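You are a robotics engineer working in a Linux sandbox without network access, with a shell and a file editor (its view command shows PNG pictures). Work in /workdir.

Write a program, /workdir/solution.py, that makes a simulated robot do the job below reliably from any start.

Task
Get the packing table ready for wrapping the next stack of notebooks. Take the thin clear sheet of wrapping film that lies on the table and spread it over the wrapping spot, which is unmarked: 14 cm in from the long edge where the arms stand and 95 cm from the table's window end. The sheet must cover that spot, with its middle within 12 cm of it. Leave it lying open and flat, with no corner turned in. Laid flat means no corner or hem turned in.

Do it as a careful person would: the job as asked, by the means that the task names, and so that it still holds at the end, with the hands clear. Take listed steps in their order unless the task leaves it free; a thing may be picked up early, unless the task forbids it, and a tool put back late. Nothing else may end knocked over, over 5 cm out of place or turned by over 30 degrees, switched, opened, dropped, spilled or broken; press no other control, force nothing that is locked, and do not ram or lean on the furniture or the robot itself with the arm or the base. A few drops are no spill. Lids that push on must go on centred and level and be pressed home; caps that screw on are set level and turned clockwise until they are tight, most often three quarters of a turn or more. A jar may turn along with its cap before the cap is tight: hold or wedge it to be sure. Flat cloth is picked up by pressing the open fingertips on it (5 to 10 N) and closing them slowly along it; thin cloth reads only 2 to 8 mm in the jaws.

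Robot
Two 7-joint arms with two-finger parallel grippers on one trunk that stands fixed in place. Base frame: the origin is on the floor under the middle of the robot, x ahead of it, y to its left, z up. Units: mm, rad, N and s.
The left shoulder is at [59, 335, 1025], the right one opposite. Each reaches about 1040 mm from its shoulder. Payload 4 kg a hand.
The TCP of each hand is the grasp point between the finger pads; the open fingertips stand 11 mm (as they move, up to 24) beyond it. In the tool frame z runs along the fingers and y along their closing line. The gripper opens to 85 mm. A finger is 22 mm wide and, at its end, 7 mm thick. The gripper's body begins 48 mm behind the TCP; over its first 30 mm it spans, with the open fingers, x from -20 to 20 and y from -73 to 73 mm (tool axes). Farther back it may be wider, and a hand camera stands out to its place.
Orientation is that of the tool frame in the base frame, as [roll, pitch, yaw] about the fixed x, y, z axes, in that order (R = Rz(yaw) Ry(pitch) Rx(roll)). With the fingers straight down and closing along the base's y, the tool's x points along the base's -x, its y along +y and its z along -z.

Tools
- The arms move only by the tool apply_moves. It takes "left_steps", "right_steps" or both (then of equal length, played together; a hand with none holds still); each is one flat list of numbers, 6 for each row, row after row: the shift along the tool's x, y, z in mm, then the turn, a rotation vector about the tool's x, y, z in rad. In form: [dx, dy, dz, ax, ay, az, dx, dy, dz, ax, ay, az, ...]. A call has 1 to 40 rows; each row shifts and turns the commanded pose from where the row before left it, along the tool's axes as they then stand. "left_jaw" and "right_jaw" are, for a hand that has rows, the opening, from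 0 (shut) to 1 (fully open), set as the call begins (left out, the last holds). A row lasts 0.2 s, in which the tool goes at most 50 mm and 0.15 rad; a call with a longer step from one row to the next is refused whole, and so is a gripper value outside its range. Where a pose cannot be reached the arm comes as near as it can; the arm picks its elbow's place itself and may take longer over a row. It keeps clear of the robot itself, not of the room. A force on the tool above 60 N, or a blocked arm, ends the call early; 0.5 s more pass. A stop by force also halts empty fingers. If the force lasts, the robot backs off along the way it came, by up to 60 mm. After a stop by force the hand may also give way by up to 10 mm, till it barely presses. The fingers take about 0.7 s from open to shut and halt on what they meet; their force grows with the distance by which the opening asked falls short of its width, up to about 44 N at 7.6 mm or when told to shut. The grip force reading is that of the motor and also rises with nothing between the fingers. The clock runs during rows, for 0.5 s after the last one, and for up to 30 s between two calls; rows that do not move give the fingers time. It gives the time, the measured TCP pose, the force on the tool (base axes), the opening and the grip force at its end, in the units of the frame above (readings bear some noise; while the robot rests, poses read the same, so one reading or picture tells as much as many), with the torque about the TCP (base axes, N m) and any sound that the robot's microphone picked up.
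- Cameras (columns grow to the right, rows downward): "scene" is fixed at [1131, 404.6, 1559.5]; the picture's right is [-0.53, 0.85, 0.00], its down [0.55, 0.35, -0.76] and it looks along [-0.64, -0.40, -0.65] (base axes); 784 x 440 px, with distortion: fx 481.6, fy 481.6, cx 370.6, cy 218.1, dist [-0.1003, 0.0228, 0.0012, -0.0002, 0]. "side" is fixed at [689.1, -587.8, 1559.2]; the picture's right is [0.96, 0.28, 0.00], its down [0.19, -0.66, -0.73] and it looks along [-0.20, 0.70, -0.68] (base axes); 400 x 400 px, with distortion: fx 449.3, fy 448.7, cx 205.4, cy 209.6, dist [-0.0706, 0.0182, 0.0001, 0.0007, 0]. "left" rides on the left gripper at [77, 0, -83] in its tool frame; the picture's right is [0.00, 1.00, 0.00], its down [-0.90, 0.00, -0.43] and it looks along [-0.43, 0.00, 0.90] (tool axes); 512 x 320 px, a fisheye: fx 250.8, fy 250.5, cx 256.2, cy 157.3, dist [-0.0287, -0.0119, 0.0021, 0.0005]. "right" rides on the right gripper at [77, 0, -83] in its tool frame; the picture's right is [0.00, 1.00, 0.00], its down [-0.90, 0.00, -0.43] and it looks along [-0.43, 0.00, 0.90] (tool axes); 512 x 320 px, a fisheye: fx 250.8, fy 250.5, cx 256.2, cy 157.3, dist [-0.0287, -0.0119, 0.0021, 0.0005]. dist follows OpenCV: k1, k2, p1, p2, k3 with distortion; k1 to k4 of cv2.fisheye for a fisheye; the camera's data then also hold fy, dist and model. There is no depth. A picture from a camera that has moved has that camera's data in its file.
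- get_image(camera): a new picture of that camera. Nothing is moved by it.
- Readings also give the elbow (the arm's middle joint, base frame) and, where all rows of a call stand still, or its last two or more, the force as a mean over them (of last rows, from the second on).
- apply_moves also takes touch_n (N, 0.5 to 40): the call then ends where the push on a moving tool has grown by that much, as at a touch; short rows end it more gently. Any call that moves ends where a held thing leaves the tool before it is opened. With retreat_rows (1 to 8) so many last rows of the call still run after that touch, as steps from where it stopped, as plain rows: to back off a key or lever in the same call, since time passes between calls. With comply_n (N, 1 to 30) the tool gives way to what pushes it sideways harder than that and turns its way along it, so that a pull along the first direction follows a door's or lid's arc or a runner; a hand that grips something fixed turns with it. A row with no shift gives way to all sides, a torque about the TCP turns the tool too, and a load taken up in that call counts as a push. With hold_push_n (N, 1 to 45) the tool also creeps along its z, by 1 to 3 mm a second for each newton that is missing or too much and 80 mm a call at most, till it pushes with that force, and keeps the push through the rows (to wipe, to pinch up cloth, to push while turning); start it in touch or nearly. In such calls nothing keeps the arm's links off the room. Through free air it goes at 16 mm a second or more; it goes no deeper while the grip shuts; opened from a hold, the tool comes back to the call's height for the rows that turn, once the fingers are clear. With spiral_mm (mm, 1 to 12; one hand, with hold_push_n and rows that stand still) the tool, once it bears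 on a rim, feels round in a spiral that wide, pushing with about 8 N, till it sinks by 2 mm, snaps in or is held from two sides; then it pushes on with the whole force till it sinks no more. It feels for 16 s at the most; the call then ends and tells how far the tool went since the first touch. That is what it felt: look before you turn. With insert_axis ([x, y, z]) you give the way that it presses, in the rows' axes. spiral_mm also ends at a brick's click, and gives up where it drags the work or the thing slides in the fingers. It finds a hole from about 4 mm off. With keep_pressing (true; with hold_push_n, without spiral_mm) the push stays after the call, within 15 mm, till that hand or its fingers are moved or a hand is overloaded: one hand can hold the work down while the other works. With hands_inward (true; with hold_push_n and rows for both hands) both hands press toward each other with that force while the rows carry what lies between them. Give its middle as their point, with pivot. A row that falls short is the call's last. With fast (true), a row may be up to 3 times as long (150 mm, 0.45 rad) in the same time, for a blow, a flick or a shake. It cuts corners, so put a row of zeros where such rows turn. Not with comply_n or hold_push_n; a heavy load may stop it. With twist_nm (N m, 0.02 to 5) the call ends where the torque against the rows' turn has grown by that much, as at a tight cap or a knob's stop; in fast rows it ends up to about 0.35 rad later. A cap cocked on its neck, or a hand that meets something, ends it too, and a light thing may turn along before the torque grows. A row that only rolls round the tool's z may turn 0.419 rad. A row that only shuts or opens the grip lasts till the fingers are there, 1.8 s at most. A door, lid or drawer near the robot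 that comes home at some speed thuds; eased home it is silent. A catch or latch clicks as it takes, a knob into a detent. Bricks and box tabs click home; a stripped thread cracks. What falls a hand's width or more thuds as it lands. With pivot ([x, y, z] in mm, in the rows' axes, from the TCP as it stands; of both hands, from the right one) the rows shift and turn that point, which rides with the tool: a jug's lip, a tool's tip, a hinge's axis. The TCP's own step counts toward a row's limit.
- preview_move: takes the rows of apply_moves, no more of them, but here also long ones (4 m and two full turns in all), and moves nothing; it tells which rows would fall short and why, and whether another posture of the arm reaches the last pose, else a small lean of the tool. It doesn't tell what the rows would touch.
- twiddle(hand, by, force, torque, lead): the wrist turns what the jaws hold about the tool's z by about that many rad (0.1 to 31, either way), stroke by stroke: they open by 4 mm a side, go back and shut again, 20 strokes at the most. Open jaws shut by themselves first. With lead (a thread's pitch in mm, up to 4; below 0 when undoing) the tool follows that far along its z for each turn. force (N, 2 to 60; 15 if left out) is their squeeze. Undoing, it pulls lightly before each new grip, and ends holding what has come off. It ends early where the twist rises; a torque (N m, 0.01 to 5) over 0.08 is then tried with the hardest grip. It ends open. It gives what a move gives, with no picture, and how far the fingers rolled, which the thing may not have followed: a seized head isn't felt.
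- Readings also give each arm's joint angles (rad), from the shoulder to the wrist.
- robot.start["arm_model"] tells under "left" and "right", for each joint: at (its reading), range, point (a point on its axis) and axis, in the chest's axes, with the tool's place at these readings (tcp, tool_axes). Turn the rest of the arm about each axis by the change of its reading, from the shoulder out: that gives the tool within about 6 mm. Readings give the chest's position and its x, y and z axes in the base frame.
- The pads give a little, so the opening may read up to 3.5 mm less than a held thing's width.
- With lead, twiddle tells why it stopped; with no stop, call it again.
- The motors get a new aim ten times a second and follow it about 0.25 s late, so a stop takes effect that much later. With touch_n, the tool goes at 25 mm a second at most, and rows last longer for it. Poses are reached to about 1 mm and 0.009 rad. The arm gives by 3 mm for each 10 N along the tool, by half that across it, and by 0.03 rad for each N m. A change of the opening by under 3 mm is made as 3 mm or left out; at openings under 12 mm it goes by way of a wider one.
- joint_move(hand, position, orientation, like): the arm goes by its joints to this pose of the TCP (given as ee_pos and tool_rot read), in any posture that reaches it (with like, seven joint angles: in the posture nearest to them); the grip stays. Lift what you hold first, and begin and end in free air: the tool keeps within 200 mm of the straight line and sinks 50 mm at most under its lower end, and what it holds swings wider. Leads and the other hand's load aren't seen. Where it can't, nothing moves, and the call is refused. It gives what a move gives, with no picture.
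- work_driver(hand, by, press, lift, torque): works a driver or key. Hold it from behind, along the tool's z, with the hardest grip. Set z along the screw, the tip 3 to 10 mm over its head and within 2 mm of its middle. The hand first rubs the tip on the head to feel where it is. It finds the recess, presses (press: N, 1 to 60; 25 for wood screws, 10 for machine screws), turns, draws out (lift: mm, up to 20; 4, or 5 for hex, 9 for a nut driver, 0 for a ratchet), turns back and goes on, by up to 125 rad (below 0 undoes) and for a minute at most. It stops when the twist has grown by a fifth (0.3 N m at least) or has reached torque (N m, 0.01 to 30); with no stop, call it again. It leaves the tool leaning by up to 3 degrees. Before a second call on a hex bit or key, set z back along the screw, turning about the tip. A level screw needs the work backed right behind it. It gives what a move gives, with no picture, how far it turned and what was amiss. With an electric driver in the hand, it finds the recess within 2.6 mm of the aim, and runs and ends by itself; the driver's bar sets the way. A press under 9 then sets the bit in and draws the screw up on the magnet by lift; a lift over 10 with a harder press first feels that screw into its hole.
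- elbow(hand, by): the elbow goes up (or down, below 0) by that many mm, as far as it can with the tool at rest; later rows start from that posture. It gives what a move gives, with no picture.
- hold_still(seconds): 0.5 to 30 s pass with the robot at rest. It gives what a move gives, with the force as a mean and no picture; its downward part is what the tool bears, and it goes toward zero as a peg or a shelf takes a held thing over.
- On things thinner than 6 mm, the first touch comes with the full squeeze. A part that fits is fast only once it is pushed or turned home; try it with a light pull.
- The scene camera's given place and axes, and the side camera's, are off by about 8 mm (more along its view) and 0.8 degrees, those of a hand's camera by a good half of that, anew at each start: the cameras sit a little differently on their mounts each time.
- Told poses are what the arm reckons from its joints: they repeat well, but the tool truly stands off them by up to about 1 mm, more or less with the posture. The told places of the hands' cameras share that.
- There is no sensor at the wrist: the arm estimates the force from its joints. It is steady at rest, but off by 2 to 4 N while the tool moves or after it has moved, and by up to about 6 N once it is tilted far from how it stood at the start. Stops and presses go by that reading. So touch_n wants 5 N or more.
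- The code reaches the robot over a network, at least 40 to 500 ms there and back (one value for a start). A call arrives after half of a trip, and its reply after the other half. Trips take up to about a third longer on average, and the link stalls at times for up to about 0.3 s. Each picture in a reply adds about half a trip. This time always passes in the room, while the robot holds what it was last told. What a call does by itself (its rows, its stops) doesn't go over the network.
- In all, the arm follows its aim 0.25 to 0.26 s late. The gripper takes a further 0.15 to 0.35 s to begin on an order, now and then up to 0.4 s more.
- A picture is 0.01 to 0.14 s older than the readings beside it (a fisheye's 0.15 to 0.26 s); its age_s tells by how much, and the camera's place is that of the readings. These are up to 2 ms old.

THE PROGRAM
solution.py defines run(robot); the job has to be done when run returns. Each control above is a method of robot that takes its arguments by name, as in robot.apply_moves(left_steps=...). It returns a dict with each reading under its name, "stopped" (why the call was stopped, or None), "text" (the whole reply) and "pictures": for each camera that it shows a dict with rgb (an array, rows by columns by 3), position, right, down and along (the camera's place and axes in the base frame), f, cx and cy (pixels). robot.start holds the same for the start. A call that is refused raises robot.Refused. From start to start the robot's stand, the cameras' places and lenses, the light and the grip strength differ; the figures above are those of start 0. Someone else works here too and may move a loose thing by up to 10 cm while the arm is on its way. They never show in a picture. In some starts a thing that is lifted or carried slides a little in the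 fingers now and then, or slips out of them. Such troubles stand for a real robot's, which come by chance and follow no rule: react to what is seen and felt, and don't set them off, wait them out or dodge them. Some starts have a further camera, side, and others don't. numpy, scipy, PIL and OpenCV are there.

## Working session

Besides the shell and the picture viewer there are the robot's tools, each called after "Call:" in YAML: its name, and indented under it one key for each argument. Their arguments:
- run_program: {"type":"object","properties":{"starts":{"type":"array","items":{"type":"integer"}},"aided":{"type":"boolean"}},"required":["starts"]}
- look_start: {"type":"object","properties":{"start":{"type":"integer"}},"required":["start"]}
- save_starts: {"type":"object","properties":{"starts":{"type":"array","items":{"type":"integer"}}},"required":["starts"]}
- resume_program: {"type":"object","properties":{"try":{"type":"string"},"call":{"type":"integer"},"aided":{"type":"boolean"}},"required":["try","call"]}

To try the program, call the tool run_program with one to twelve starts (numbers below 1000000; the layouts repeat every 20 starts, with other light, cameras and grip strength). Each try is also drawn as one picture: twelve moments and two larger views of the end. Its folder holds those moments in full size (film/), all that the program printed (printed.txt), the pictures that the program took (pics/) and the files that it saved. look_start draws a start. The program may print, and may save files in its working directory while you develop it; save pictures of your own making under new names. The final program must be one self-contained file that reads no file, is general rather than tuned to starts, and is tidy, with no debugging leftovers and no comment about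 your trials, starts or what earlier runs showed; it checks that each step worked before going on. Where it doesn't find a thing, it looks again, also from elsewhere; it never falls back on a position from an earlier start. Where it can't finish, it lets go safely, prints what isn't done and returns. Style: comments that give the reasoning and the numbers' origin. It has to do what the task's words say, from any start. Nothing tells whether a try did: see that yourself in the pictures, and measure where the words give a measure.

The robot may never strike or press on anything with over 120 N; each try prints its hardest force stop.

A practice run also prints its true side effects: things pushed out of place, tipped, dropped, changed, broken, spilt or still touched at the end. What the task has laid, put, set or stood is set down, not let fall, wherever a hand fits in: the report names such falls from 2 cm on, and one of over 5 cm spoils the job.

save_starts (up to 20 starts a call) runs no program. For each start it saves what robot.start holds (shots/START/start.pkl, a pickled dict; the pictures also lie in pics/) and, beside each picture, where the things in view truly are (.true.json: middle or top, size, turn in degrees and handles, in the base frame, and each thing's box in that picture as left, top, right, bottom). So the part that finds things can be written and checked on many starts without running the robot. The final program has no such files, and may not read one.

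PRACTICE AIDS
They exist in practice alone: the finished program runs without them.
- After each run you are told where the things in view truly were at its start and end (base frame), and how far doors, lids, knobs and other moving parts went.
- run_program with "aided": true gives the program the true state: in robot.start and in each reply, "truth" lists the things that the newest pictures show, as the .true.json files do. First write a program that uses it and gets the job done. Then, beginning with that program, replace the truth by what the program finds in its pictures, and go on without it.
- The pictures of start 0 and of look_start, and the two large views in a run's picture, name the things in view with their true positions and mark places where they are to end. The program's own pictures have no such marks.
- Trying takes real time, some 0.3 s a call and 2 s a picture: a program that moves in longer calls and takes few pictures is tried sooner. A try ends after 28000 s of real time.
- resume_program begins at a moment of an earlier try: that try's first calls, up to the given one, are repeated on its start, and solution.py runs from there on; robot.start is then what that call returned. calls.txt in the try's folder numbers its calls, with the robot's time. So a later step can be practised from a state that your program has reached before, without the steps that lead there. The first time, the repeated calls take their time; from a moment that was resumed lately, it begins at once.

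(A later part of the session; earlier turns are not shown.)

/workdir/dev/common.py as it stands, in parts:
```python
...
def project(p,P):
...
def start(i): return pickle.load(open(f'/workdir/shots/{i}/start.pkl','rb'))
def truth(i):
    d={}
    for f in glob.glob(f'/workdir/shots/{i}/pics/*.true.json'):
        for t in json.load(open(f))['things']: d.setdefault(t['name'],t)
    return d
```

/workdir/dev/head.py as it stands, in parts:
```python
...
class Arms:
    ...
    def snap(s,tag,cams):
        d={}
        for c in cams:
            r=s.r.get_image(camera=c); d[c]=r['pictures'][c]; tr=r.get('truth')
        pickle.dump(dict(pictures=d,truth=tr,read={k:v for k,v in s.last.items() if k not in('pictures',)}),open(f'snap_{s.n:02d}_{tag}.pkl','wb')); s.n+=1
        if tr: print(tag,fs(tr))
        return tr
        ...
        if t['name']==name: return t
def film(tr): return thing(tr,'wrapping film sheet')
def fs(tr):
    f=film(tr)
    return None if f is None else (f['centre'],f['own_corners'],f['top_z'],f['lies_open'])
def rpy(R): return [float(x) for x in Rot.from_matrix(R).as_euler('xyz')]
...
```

View /workdir/dev/a.png

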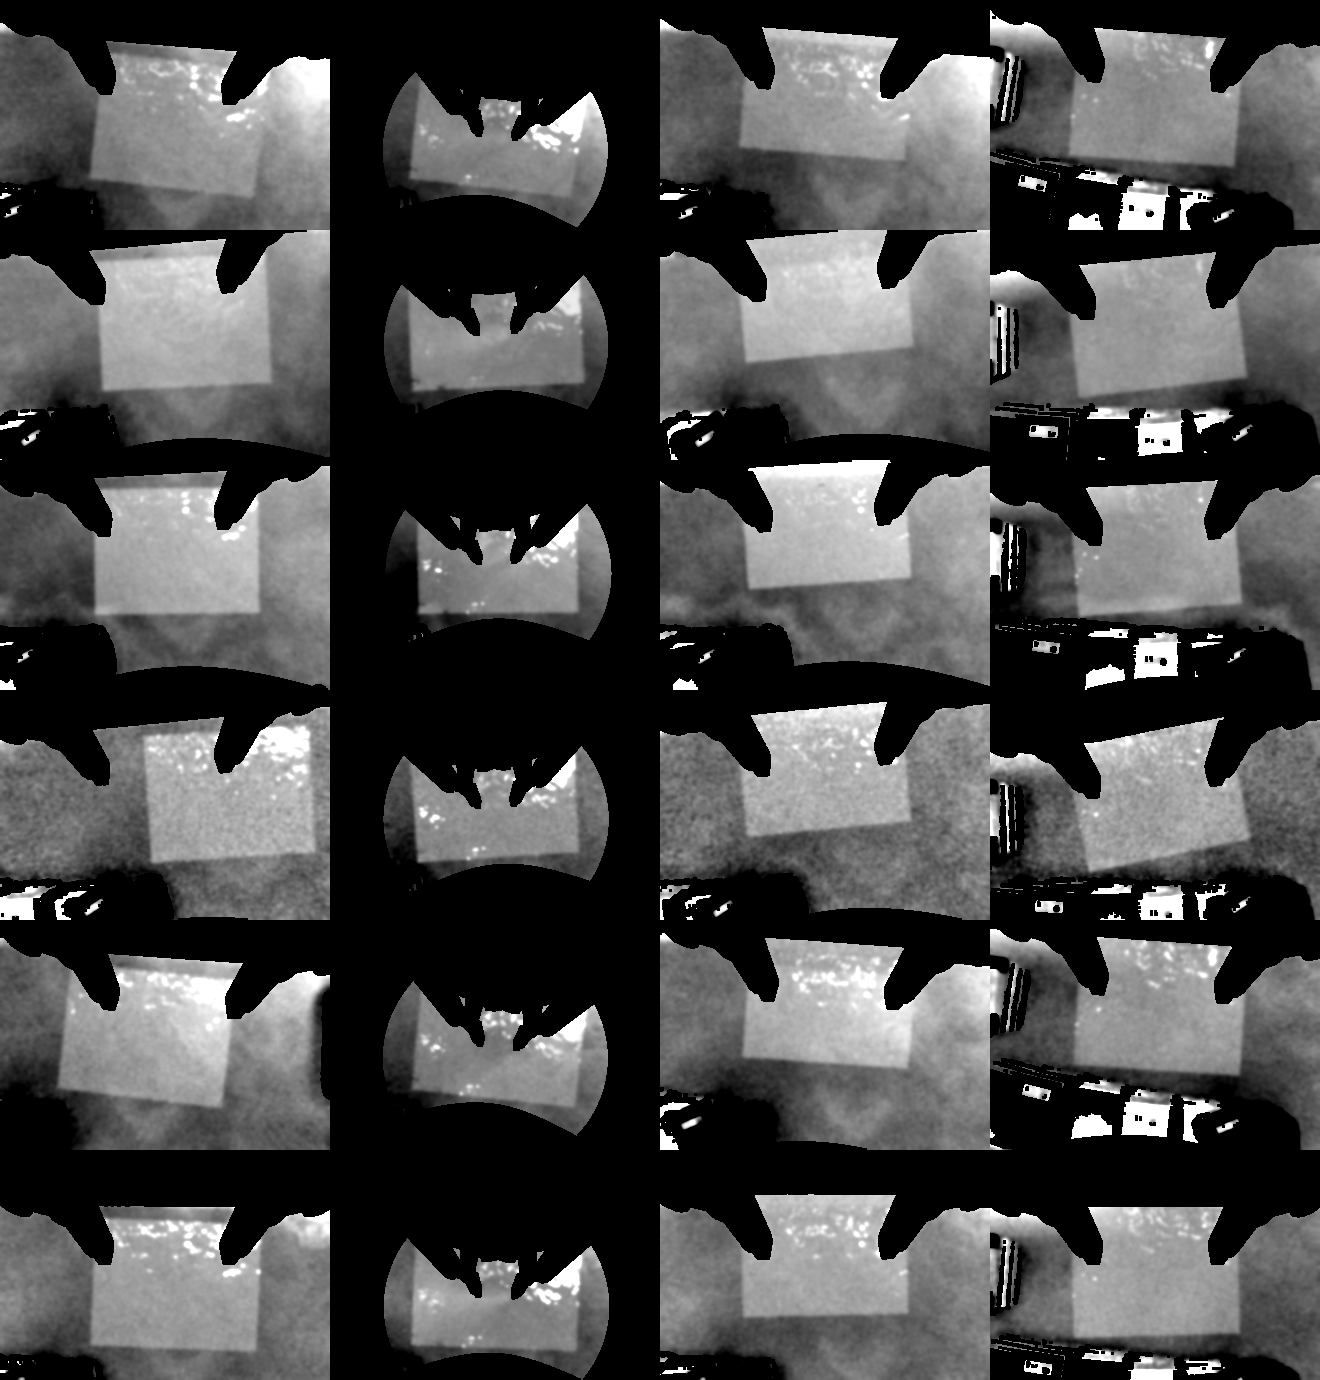

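Call:
save_starts:
  starts: [20,21,22,23,24,25,26,27,28,29,30,31,32,33,34,35,36,37,38,39]

```text
shots/20: start.pkl, pics/000_scene.true.json, pics/000_right.true.json, pics/000_left.true.json, pics/000_side.true.json
shots/21: start.pkl, pics/000_scene.true.json, pics/000_right.true.json, pics/000_left.true.json, pics/000_side.true.json
shots/22: start.pkl, pics/000_scene.true.json, pics/000_right.true.json, pics/000_left.true.json, pics/000_side.true.json
shots/23: start.pkl, pics/000_scene.true.json, pics/000_right.true.json, pics/000_left.true.json, pics/000_side.true.json
shots/24: start.pkl, pics/000_scene.true.json, pics/000_right.true.json, pics/000_left.true.json, pics/000_side.true.json
shots/25: start.pkl, pics/000_scene.true.json, pics/000_right.true.json, pics/000_left.true.json, pics/000_side.true.json
shots/26: start.pkl, pics/000_scene.true.json, pics/000_right.true.json, pics/000_left.true.json, pics/000_side.true.json
shots/27: start.pkl, pics/000_scene.true.json, pics/000_right.true.json, pics/000_left.true.json, pics/000_side.true.json
shots/28: start.pkl, pics/000_scene.true.json, pics/000_right.true.json, pics/000_left.true.json, pics/000_side.true.json
shots/29: start.pkl, pics/000_scene.true.json, pics/000_right.true.json, pics/000_left.true.json, pics/000_side.true.json
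shots/30: start.pkl, pics/000_scene.true.json, pics/000_right.true.json, pics/000_left.true.json, pics/000_side.true.json
shots/31: start.pkl, pics/000_scene.true.json, pics/000_right.true.json, pics/000_left.true.json, pics/000_side.true.json
shots/32: start.pkl, pics/000_scene.true.json, pics/000_right.true.json, pics/000_left.true.json, pics/000_side.true.json
shots/33: start.pkl, pics/000_scene.true.json, pics/000_right.true.json, pics/000_left.true.json, pics/000_side.true.json
shots/34: start.pkl, pics/000_scene.true.json, pics/000_right.true.json, pics/000_left.true.json, pics/000_side.true.json
shots/35: start.pkl, pics/000_scene.true.json, pics/000_right.true.json, pics/000_left.true.json, pics/000_side.true.json
shots/36: start.pkl, pics/000_scene.true.json, pics/000_right.true.json, pics/000_left.true.json, pics/000_side.true.json
shots/37: start.pkl, pics/000_scene.true.json, pics/000_right.true.json, pics/000_left.true.json, pics/000_side.true.json
shots/38: start.pkl, pics/000_scene.true.json, pics/000_right.true.json, pics/000_left.true.json, pics/000_side.true.json
shots/39: start.pkl, pics/000_scene.true.json, pics/000_right.true.json, pics/000_left.true.json, pics/000_side.true.json
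```

```bash
cd /workdir; python3 - <<'EOF'
import sys; sys.path.insert(0,'dev')
from common import *
out=[]
for i in range(40):
    s=start(i); t=truth(i); f=t['wrapping film sheet']; oc=np.array(f['own_corners']); c=np.array(f['centre'])
    r=[]
    for cam in ['scene','side']:
        if cam not in s['pictures']: r.append('none'); continue
        p=s['pictures'][cam]; im=p['rgb'].astype('f4'); v=[]
        for a,b in [(1,2),(2,3),(3,0)]:
            P=oc[a]+np.linspace(.15,.85,60)[:,None]*(oc[b]-oc[a]); n=c-(oc[a]+oc[b])/2; n/=np.linalg.norm(n)
            def m(d):
                u,w,ok=project(p,np.vstack([P+n*k for k in d])); 
                if ok.sum()<30: return np.nan
                px=im[w[ok].round().astype(int),u[ok].round().astype(int)]; return np.median(np.log((px[:,0]+1)/(px[:,2]+1)))
            v.append(1000*(m([18,22,26])-m([-18,-22,-26])))
        r.append(np.round(v).tolist())
    out.append(f"{i}:{r} z{f['centre'][2]:.0f} d{np.linalg.norm(c-t['wrapping spot']['top']):.0f}".replace('.0','').replace(' ',''))
print('  '.join(out))
EOF
```

```text
0:[[25,33,15],[16,8,-4]]z900d395  1:[[34,17,5],[28,28,nan]]z900d395  2:[[35,43,-1],[35,44,nan]]z900d394  3:[[39,32,22],[38,30,18]]z900d395  4:[[44,nan,31],[22,28,23]]z900d395  5:[[33,nan,29],[36,25,25]]z900d395  6:[[29,nan,4],[25,10,9]]z900d396  7:[[29,60,67],[30,43,nan]]z900d395  8:[[33,23,29],[29,32,nan]]z900d395  9:[[39,39,nan],[32,27,29]]z900d395  10:[[28,37,30],[30,35,nan]]z900d395  11:[[60,37,77],[33,39,nan]]z900d395  12:[[17,19,nan],[20,33,27]]z900d395  13:[[42,27,42],[13,4,14]]z900d396  14:[[32,nan,22],[34,31,nan]]z900d395  15:[[35,32,183],[25,27,nan]]z900d395  16:[[14,13,-4],[36,48,nan]]z900d395  17:[[26,nan,26],[22,18,17]]z900d395  18:[[27,28,35],[47,18,108]]z900d395  19:[[35,43,nan],[36,32,34]]z900d395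  20:[[42,51,nan],[46,19,37]]z900d395  21:[[32,nan,26],[11,11,-4]]z900d395  22:[[-2,27,-3],[7,25,8]]z900d394  23:[[7,13,-1],[18,24,18]]z900d395  24:[[25,13,4],[27,21,3]]z900d395  25:[[-4,40,28],[29,39,nan]]z900d395  26:[[31,29,nan],[35,34,35]]z900d396  27:[[29,22,15],[36,56,nan]]z900d395  28:[[24,18,26],[22,17,25]]z900d395  29:[[36,48,28],[31,21,8]]z900d395  30:[[1,20,2],[25,30,nan]]z900d395  31:[[38,27,12],[37,35,nan]]z900d395  32:[[34,30,nan],[32,35,32]]z900d395  33:[[14,-1,44],[32,-5,nan]]z900d396  34:[[30,35,nan],[30,25,32]]z900d395  35:[[27,26,37],[31,30,nan]]z900d395  36:[[26,30,34],[24,23,nan]]z900d395  37:[[194,35,211],[28,43,nan]]z900d395  38:[[23,30,28],[26,32,23]]z900d395  39:[[48,32,58],[37,38,nan]]z900d395
```

```bash
cd /workdir; ls; ls dev; cat dev/head.py; cat dev/common.py
```

```text
dev
pics
runs
shots
solution.py
start0
a.png
aided_v1.py
common.py
head.py
kin.py
m_left.png
m_right.png
m_scene0.png
m_scene1.png
m_scene2.png
m_scene3.png
m_side.png
mont.py
td.png
import numpy as np, pickle, cv2
from scipy.spatial.transform import Rotation as Rot

def down(yaw=0.0, tilt=0.0, roll=0.0):
    """fingers down; yaw 0 = closing along y, camera on the robot's side; tilt>0 leans tool z toward camera side"""
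    R0=np.diag([-1.,1,-1])
    return Rot.from_euler('z',yaw).as_matrix()@R0@Rot.from_euler('y',tilt).as_matrix()@Rot.from_euler('x',roll).as_matrix()

class Arms:
    def __init__(s,robot):
        s.r=robot; s.last=robot.start; s.n=0
    def pose(s,h):
        return np.array(s.last[h+'_ee_pos'],float), Rot.from_euler('xyz',s.last[h+'_tool_rot']).as_matrix()
    def call(s,**k):
        s.last=s.r.apply_moves(**k); return s.last
    def rows(s,h,path,ns):
        p,R=s.pose(h); out=[]
        for (q,Q),n in zip(path,ns):
            if Q is None: Q=R
            w=Rot.from_matrix(R.T@Q).as_rotvec()/n; d=(np.array(q,float)-p)/n
            for i in range(n):
                out+= list(R.T@d)+list(w); R=R@Rot.from_rotvec(w).as_matrix()
            p=np.array(q,float)
        return [float(x) for x in out]
    def go(s,goals,step=40,**k):
        n=1
        for h,(q,Q) in goals.items():
            p,R=s.pose(h)
            a=0 if Q is None else Rot.from_matrix(R.T@Q).magnitude()
            n=max(n,int(np.ceil(np.linalg.norm(np.array(q)-p)/step)),int(np.ceil(a/0.13)))
        rows={h:s.rows(h,[g],[n]) for h,g in goals.items()}
        for i in range(0,n,40):
            s.call(**{h+'_steps':r[i*6:i*6+240] for h,r in rows.items()},**k)
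            if s.last['stopped']: break
        return s.last
    def snap(s,tag,cams):
        d={}
        for c in cams:
            r=s.r.get_image(camera=c); d[c]=r['pictures'][c]; tr=r.get('truth')
        pickle.dump(dict(pictures=d,truth=tr,read={k:v for k,v in s.last.items() if k not in('pictures',)}),open(f'snap_{s.n:02d}_{tag}.pkl','wb')); s.n+=1
        if tr: print(tag,fs(tr))
        return tr
    def show(s,tag,h='left'):
        l=s.last; print(tag,l['time_s'],l[h+'_ee_pos'],l[h+'_tool_rot'],'F',l[h+'_force'],'op',l[h+'_opening'],l[h+'_grip_force'],l['stopped'])
def thing(tr,name):
    if isinstance(tr,dict): tr=tr['things']
    for t in tr:
        if t['name']==name: return t
def film(tr): return thing(tr,'wrapping film sheet')
def fs(tr):
    f=film(tr)
    return None if f is None else (f['centre'],f['own_corners'],f['top_z'],f['lies_open'])
def rpy(R): return [float(x) for x in Rot.from_matrix(R).as_euler('xyz')]
def jm(A,h,p,R,like):
    A.last=A.r.joint_move(hand=h,position=[float(x) for x in p],orientation=rpy(R),like=like); return A.last
def rel(tr):
    f=film(tr); s=thing(tr,'wrapping spot')
    return f
def warn(A):
    for l in A.last['text'].split('\n'):
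        if 'reach' in l or 'sound' in l or 'slip' in l or 'left the' in l: print('   !',l)
def st(A,tag):
    r=A.r.get_image(camera='left'); f=film(r['truth'])
    pickle.dump(dict(pictures=r['pictures'],truth=r['truth']),open(f'snap_{A.n:02d}_{tag}.pkl','wb')); A.n+=1
    l=A.last
    print(tag,'t',l['time_s'],'op',l['left_opening'],l['left_grip_force'],'Fz',l['left_force'][2],'z',l['left_ee_pos'][2],'|',f and (f['centre'],'top',f['top_z'],'cz',[c[2] for c in f['own_corners']],f['lies_open']))
    return f
def trial(A,tag,a,b,R,J0,Js,lift,d,F=6,rel=True):
    f=film(A.r.get_image(camera='scene')['truth']); oc=np.array(f['own_corners']); 
    u=(oc[0]-oc[1]);u/=np.linalg.norm(u); n=oc[2]-oc[1]; n/=np.linalg.norm(n)
    g=oc[1]+u*a+n*b; ax=[float(x) for x in R.T@[0,0,-1]]
    A.go({'left':((g[0],g[1],945),R)},left_jaw=J0/85)
    A.go({'left':((g[0],g[1],900),R)},step=3,touch_n=5)
    A.call(left_steps=[0]*6*3,hold_push_n=F,insert_axis=ax)
    for j in Js: A.call(left_steps=[0]*6*3,hold_push_n=F,left_jaw=j/85,insert_axis=ax)
    p,_=A.pose('left'); d=np.array(d,float)
    if lift:
        st(A,tag+'_closed')
        A.go({'left':(p+[0,0,lift],R)},step=5)
        A.go({'left':(p+d+[0,0,lift],R)},step=12); st(A,tag+'_carried')
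        if rel:
            A.go({'left':(p+d+[0,0,-10],R)},step=3,touch_n=5)
            A.call(left_steps=[0]*6*3,hold_push_n=5,left_jaw=J0/85,insert_axis=ax)
        else:
            A.go({'left':(p+d+[0,0,4],R)},step=4)
            A.call(left_steps=[0]*6*4,left_jaw=(J0+15)/85)
    else:
        A.call(left_steps=A.rows('left',[(p+d,None)],[12]),hold_push_n=F,insert_axis=ax); st(A,tag+'_slid')
    A.go({'left':(p+d+[0,0,40],R)},step=8)
    A.go({'left':((f['centre'][0]-30,f['centre'][1]+d[1],1100),R)},step=30); st(A,tag+'_END')
def level(phi,tau):
    z=np.array([np.cos(phi)*np.cos(tau),np.sin(phi)*np.cos(tau),-np.sin(tau)]); x=np.array([-np.sin(phi),np.cos(phi),0])
    return np.c_[x,np.cross(z,x),z]
import pickle,json,glob,numpy as np,cv2
def project(p,P):
    P=np.asarray(P,float); d=P-np.asarray(p['position'])
    x=d@np.asarray(p['right']); y=d@np.asarray(p['down']); z=d@np.asarray(p['along'])
    k=p['dist']
    if p['model']=='fisheye':
        r=np.hypot(x,y)+1e-9; th=np.arctan2(r,z); t2=th*th
        td=th*(1+t2*(k[0]+t2*(k[1]+t2*(k[2]+t2*k[3]))))
        u=x/r*td; v=y/r*td; ok=th<1.05
    else:
        zz=np.maximum(z,1); a=x/zz;b=y/zz;r2=a*a+b*b
        g=1+r2*(k[0]+r2*(k[1]+r2*k[4]))
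        u=a*g+2*k[2]*a*b+k[3]*(r2+2*a*a); v=b*g+k[2]*(r2+2*b*b)+2*k[3]*a*b; ok=(z>1)&(r2<1.6)
    u=p['cx']+p['f']*u; v=p['cy']+p['fy']*v
    h,w=p['rgb'].shape[:2]
    return u,v,ok&(u>=0)&(u<=w-1)&(v>=0)&(v<=h-1)
def topdown(p,x0=400,x1=1100,y0=-500,y1=1100,res=2,z=900):
    X,Y=np.meshgrid(np.arange(x0,x1,res),np.arange(y0,y1,res),indexing='ij')
    u,v,ok=project(p,np.dstack([X,Y,0*X+z]))
    im=cv2.remap(p['rgb'],u.astype('f4'),v.astype('f4'),cv2.INTER_LINEAR)
    im[~ok]=0
    return im,ok
def start(i): return pickle.load(open(f'/workdir/shots/{i}/start.pkl','rb'))
def truth(i):
    d={}
    for f in glob.glob(f'/workdir/shots/{i}/pics/*.true.json'):
        for t in json.load(open(f))['things']: d.setdefault(t['name'],t)
    return d
```

```bash
cd /workdir; cat dev/aided_v1.py | sed -n '1,400p'; cat dev/kin.py; cat dev/mont.py; ls runs
```

```text
import numpy as np, pickle, cv2
from scipy.spatial.transform import Rotation as Rot

def down(yaw=0.0, tilt=0.0, roll=0.0):
    """fingers down; yaw 0 = closing along y, camera on the robot's side; tilt>0 leans tool z toward camera side"""
    R0=np.diag([-1.,1,-1])
    return Rot.from_euler('z',yaw).as_matrix()@R0@Rot.from_euler('y',tilt).as_matrix()@Rot.from_euler('x',roll).as_matrix()

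class Arms:
    def __init__(s,robot):
        s.r=robot; s.last=robot.start; s.n=0
    def pose(s,h):
        return np.array(s.last[h+'_ee_pos'],float), Rot.from_euler('xyz',s.last[h+'_tool_rot']).as_matrix()
    def call(s,**k):
        s.last=s.r.apply_moves(**k); return s.last
    def rows(s,h,path,ns):
        p,R=s.pose(h); out=[]
        for (q,Q),n in zip(path,ns):
            if Q is None: Q=R
            w=Rot.from_matrix(R.T@Q).as_rotvec()/n; d=(np.array(q,float)-p)/n
            for i in range(n):
                out+= list(R.T@d)+list(w); R=R@Rot.from_rotvec(w).as_matrix()
            p=np.array(q,float)
        return [float(x) for x in out]
    def go(s,goals,step=40,**k):
        n=1
        for h,(q,Q) in goals.items():
            p,R=s.pose(h)
            a=0 if Q is None else Rot.from_matrix(R.T@Q).magnitude()
            n=max(n,int(np.ceil(np.linalg.norm(np.array(q)-p)/step)),int(np.ceil(a/0.13)))
        rows={h:s.rows(h,[g],[n]) for h,g in goals.items()}
        for i in range(0,n,40):
            s.call(**{h+'_steps':r[i*6:i*6+240] for h,r in rows.items()},**k)
            if s.last['stopped']: break
        return s.last
    def snap(s,tag,cams):
        d={}
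        for c in cams:
            r=s.r.get_image(camera=c); d[c]=r['pictures'][c]; tr=r.get('truth')
        pickle.dump(dict(pictures=d,truth=tr,read={k:v for k,v in s.last.items() if k not in('pictures',)}),open(f'snap_{s.n:02d}_{tag}.pkl','wb')); s.n+=1
        if tr: print(tag,fs(tr))
        return tr
    def show(s,tag,h='left'):
        l=s.last; print(tag,l['time_s'],l[h+'_ee_pos'],l[h+'_tool_rot'],'F',l[h+'_force'],'op',l[h+'_opening'],l[h+'_grip_force'],l['stopped'])
def thing(tr,name):
    if isinstance(tr,dict): tr=tr['things']
    for t in tr:
        if t['name']==name: return t
def film(tr): return thing(tr,'wrapping film sheet')
def fs(tr):
    f=film(tr)
    return None if f is None else (f['centre'],f['own_corners'],f['top_z'],f['lies_open'])
def rpy(R): return [float(x) for x in Rot.from_matrix(R).as_euler('xyz')]
def jm(A,h,p,R,like):
    A.last=A.r.joint_move(hand=h,position=[float(x) for x in p],orientation=rpy(R),like=like); return A.last
def rel(tr):
    f=film(tr); s=thing(tr,'wrapping spot')
    return f
def warn(A):
    for l in A.last['text'].split('\n'):
        if 'reach' in l or 'sound' in l or 'slip' in l or 'left the' in l: print('   !',l)
def st(A,tag):
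    r=A.r.get_image(camera='left'); f=film(r['truth'])
    pickle.dump(dict(pictures=r['pictures'],truth=r['truth']),open(f'snap_{A.n:02d}_{tag}.pkl','wb')); A.n+=1
    l=A.last
    print(tag,'t',l['time_s'],'op',l['left_opening'],l['left_grip_force'],'Fz',l['left_force'][2],'z',l['left_ee_pos'][2],'|',f and (f['centre'],'top',f['top_z'],'cz',[c[2] for c in f['own_corners']],f['lies_open']))
    return f
def trial(A,tag,a,b,R,J0,Js,lift,d,F=6,rel=True):
    f=film(A.r.get_image(camera='scene')['truth']); oc=np.array(f['own_corners']); 
    u=(oc[0]-oc[1]);u/=np.linalg.norm(u); n=oc[2]-oc[1]; n/=np.linalg.norm(n)
    g=oc[1]+u*a+n*b; ax=[float(x) for x in R.T@[0,0,-1]]
    A.go({'left':((g[0],g[1],945),R)},left_jaw=J0/85)
    A.go({'left':((g[0],g[1],900),R)},step=3,touch_n=5)
    A.call(left_steps=[0]*6*3,hold_push_n=F,insert_axis=ax)
    for j in Js: A.call(left_steps=[0]*6*3,hold_push_n=F,left_jaw=j/85,insert_axis=ax)
    p,_=A.pose('left'); d=np.array(d,float)
    if lift:
        st(A,tag+'_closed')
        A.go({'left':(p+[0,0,lift],R)},step=5)
        A.go({'left':(p+d+[0,0,lift],R)},step=12); st(A,tag+'_carried')
        if rel:
            A.go({'left':(p+d+[0,0,-10],R)},step=3,touch_n=5)
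            A.call(left_steps=[0]*6*3,hold_push_n=5,left_jaw=J0/85,insert_axis=ax)
        else:
            A.go({'left':(p+d+[0,0,4],R)},step=4)
            A.call(left_steps=[0]*6*4,left_jaw=(J0+15)/85)
    else:
        A.call(left_steps=A.rows('left',[(p+d,None)],[12]),hold_push_n=F,insert_axis=ax); st(A,tag+'_slid')
    A.go({'left':(p+d+[0,0,40],R)},step=8)
    A.go({'left':((f['centre'][0]-30,f['centre'][1]+d[1],1100),R)},step=30); st(A,tag+'_END')
def level(phi,tau):
    z=np.array([np.cos(phi)*np.cos(tau),np.sin(phi)*np.cos(tau),-np.sin(tau)]); x=np.array([-np.sin(phi),np.cos(phi),0])
    return np.c_[x,np.cross(z,x),z]
def run(robot):
    A=Arms(robot)
    def shot(tag,cams=('left',)):
        d={}
        for c in cams:
            r=robot.get_image(camera=c); d[c]=r['pictures'][c]
            if c=='left': tr=r['truth']
        pickle.dump(dict(pictures=d,truth=tr,read={k:v for k,v in A.last.items() if k not in('pictures','truth')}),open(f'snap_{A.n:02d}_{tag}.pkl','wb')); A.n+=1
        return tr
    def go(h,p,R,**k):
        A.go({h:(p,R)},**k); warn(A)
        if A.last['stopped'] and 'touch_n' not in k: print(A.last['stopped'])
    log=open('log.txt','w')
    def L(*a): print(*a,file=log,flush=True)
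    tr=robot.start['truth']; f=film(tr); sp=thing(tr,'wrapping spot'); s=np.array(sp['top'])
    oc=np.array(f['own_corners']); v=oc[0]-oc[1]+oc[3]-oc[2]; ty=np.radians(sp['yaw']+90)
    n=np.array([np.cos(ty),np.sin(ty),0]); u=np.array([-n[1],n[0],0]); Z=np.array([0,0,1.])
    E=lambda y,d,z: s-140*n+u*((y-s[1]+140*n[1])/u[1])+d*n+z*Z
    jm(A,'right',(400,-130,1080),level(0.2,0.7),[0.7,0.4,-0.3,2.2,1.9,1.0,-1.0]); L(A.last['time_s'],A.last['right_joint angles'])
    jm(A,'left',(600,330,1120),down(np.pi,0.45),[0,0.3,0,1.5,0,0.9,0]); L(A.last['time_s'],A.last['left_joint angles'])
    shot('first')
    R=down(np.pi+ty,0.45)
    for y in (640,490,340,190,40):
        go('left',E(y,140,200),R); tr=shot(f'sweep{y}')
    c=np.array(f['centre']); 
    go('left',c+Z*130,R); shot('low')
    go('left',c+Z*260+20*n,R); f=film(shot('high'))
    oc=np.array(f['own_corners']); c=np.array(f['centre']); v=oc[0]-oc[1]+oc[3]-oc[2]; fy=np.arctan2(-v[0],v[1])
    o=np.clip(-40-s[1],-110,110); travel=min((c-s)@u,300-(s[1]+o))
    goal=s+travel*u+n*(-140-28+128)
    R1=down(np.pi+fy,0.45); ax=[float(x) for x in R1.T@[0,0,-1]]
    go('left',c+45*Z+10*n,R1,left_jaw=60/85)
    go('left',c+10*n,R1,step=3,touch_n=5); L('touch',A.last['left_ee_pos'],A.last['left_force'])
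    A.call(left_steps=[0]*18,hold_push_n=7,insert_axis=ax); L('press',A.last['left_ee_pos'],A.last['left_force'])
    f=film(shot('pinned',['left','scene'])); L(fs([f]))
    p,_=A.pose('left')
    A.call(left_steps=A.rows('left',[(p+goal-c,R)],[14]),hold_push_n=7,insert_axis=ax); L('slid',A.last['left_ee_pos'],A.last['left_force'])
    p,_=A.pose('left'); go('left',p+20*Z,R,step=5)
    go('left',goal+30*n+200*Z,R,left_jaw=1); f=film(shot('out')); L(goal,fs([f]))
    go('left',goal+30*n+200*Z-130*u,R); shot('out2')
    go('left',E(560,100,230),R)
    G=level(ty+0.2,0.25); g=s-140*n+(travel+o)*u-G[:,2]*31; L('grip',g)
    go('right',g-n*45+120*Z,level(ty+0.2,0.4))
    go('right',g-n*40-5*Z,G,step=20); L(A.last['right_joint angles'])
    go('right',g-5*Z,G,step=8)
    go('right',g,G,step=1,right_jaw=0); L('shut',A.last['right_opening'],A.last['right_force'])
    go('right',g+30*Z,G,step=5)
    d=s-goal
    go('right',g+d+30*Z,G,step=12); L('carried',A.last['right_opening'],A.last['right_joint angles'])
    go('right',g+d+12*Z,G,step=4)
    A.call(right_steps=[0]*18,right_jaw=0.12)
    go('right',g+d+12*Z-n*50,G,step=5)
    go('right',(400,-130,1080),level(0.2,0.7),right_jaw=1)
    go('left',s+200*Z+130*u,R); shot('end1')
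    go('left',s+200*Z,R); f=film(shot('end2',['left','scene'])); L(fs([f]))
    go('left',E(450,0,250),R); robot.get_image(camera='left')
import numpy as np,pickle
from scipy.spatial.transform import Rotation as Rot
from scipy.optimize import least_squares
S=pickle.load(open('/workdir/shots/0/start.pkl','rb'))
def fk(h,q):
    m=S['arm_model'][h]; R=np.eye(3); t=np.zeros(3); pts=[]
    for a,p,q0,qi in zip(m['axis'],m['point'],m['at'],q):
        pts.append(R@p+t)
        r=Rot.from_rotvec(np.array(a)/np.linalg.norm(a)*(qi-q0)).as_matrix()
        t=t+R@(np.array(p)-r@p); R=R@r
    ch=np.array(S['chest position'])
    return R@m['tcp']+t+ch, R@np.array(m['tool_axes']).T, np.array(pts)+ch
def ik(h,p,R,q0=None):
    m=S['arm_model'][h]; rg=np.array(m['range']); q0=np.array(m['at'] if q0 is None else q0)
    def f(q):
        a,B,_=fk(h,q); return np.r_[a-p,300*Rot.from_matrix(B.T@R).as_rotvec(),0.3*(q-q0)]
    r=least_squares(f,np.clip(q0,rg[:,0]+.02,rg[:,1]-.02),bounds=(rg[:,0]+.01,rg[:,1]-.01))
    return r.x,np.linalg.norm(r.fun[:6])
import sys; sys.path.insert(0,'/workdir/dev')
from common import *
d=sys.argv[1]; cam=sys.argv[2]; ncol=int(sys.argv[3]) if len(sys.argv)>3 else 3
ims=[]
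for f in sorted(glob.glob(f'/workdir/runs/{d}/snap*.pkl')):
    s=pickle.load(open(f,'rb'))
    for c in cam.split(','):
        if c in s['pictures']:
            im=s['pictures'][c]['rgb'].copy()
            im=cv2.resize(im,(int(im.shape[1]*320/im.shape[0]),320),interpolation=cv2.INTER_AREA)
            cv2.putText(im,f.split('snap_')[1][:-4],(5,15),0,0.5,(255,0,0),1); ims.append(im)
rows=[np.hstack(ims[i:i+ncol]) for i in range(0,len(ims),ncol)]
W=max(r.shape[1] for r in rows)
cv2.imwrite('/workdir/dev/a.png',np.vstack([np.pad(r,((0,0),(0,W-r.shape[1]),(0,0))) for r in rows])[...,::-1])
002_start1
003_start0
003_start9
004_start5
005_start3
006_start3
007_start3
008_start3
009_start3
010_start3
011_start3
012_start0
012_start1
012_start13
012_start15
012_start5
012_start8
```

```bash
cd /workdir; python dev/mont.py 012_start8 left 3; python -c "
import json
from dev.common import *
t=truth(0)
for k,v in t.items(): print(k,{a:b for a,b in v.items() if a not in ('name','box')})
"
```

```text
wrapping film sheet {'centre': [721.0, 354.0, 900.0], 'corners': [[867.0, 506.0, 900.0], [612.0, 533.0, 900.0], [576.0, 201.0, 900.0], [831.0, 174.0, 900.0]], 'top_z': 900.0, 'own_corners': [[612.0, 533.0, 900.0], [576.0, 201.0, 900.0], [831.0, 174.0, 900.0], [867.0, 506.0, 900.0]], 'lies_open': 1.0}
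wrapping spot {'top': [669.0, -38.0, 900.0], 'size': [300.0, 230.0], 'yaw': -94.0}
notebook cover {'centre': [644.0, -369.0, 995.0], 'handles': [[682.0, -372.0, 995.0]], 'moves': 'turns', 'axis': [-0.08, -1.0, 0.0], 'pivot': [607.0, -366.0, 992.0], 'now': -0.0, 'shut_open': [0.0, 185.0]}
spiral notebook {'centre': [642.0, -369.0, 991.0], 'size': [80.0, 124.0, 7.0], 'yaw': 175.0, 'tilt': 0, 'foot_top_z': [987.0, 994.0]}
```

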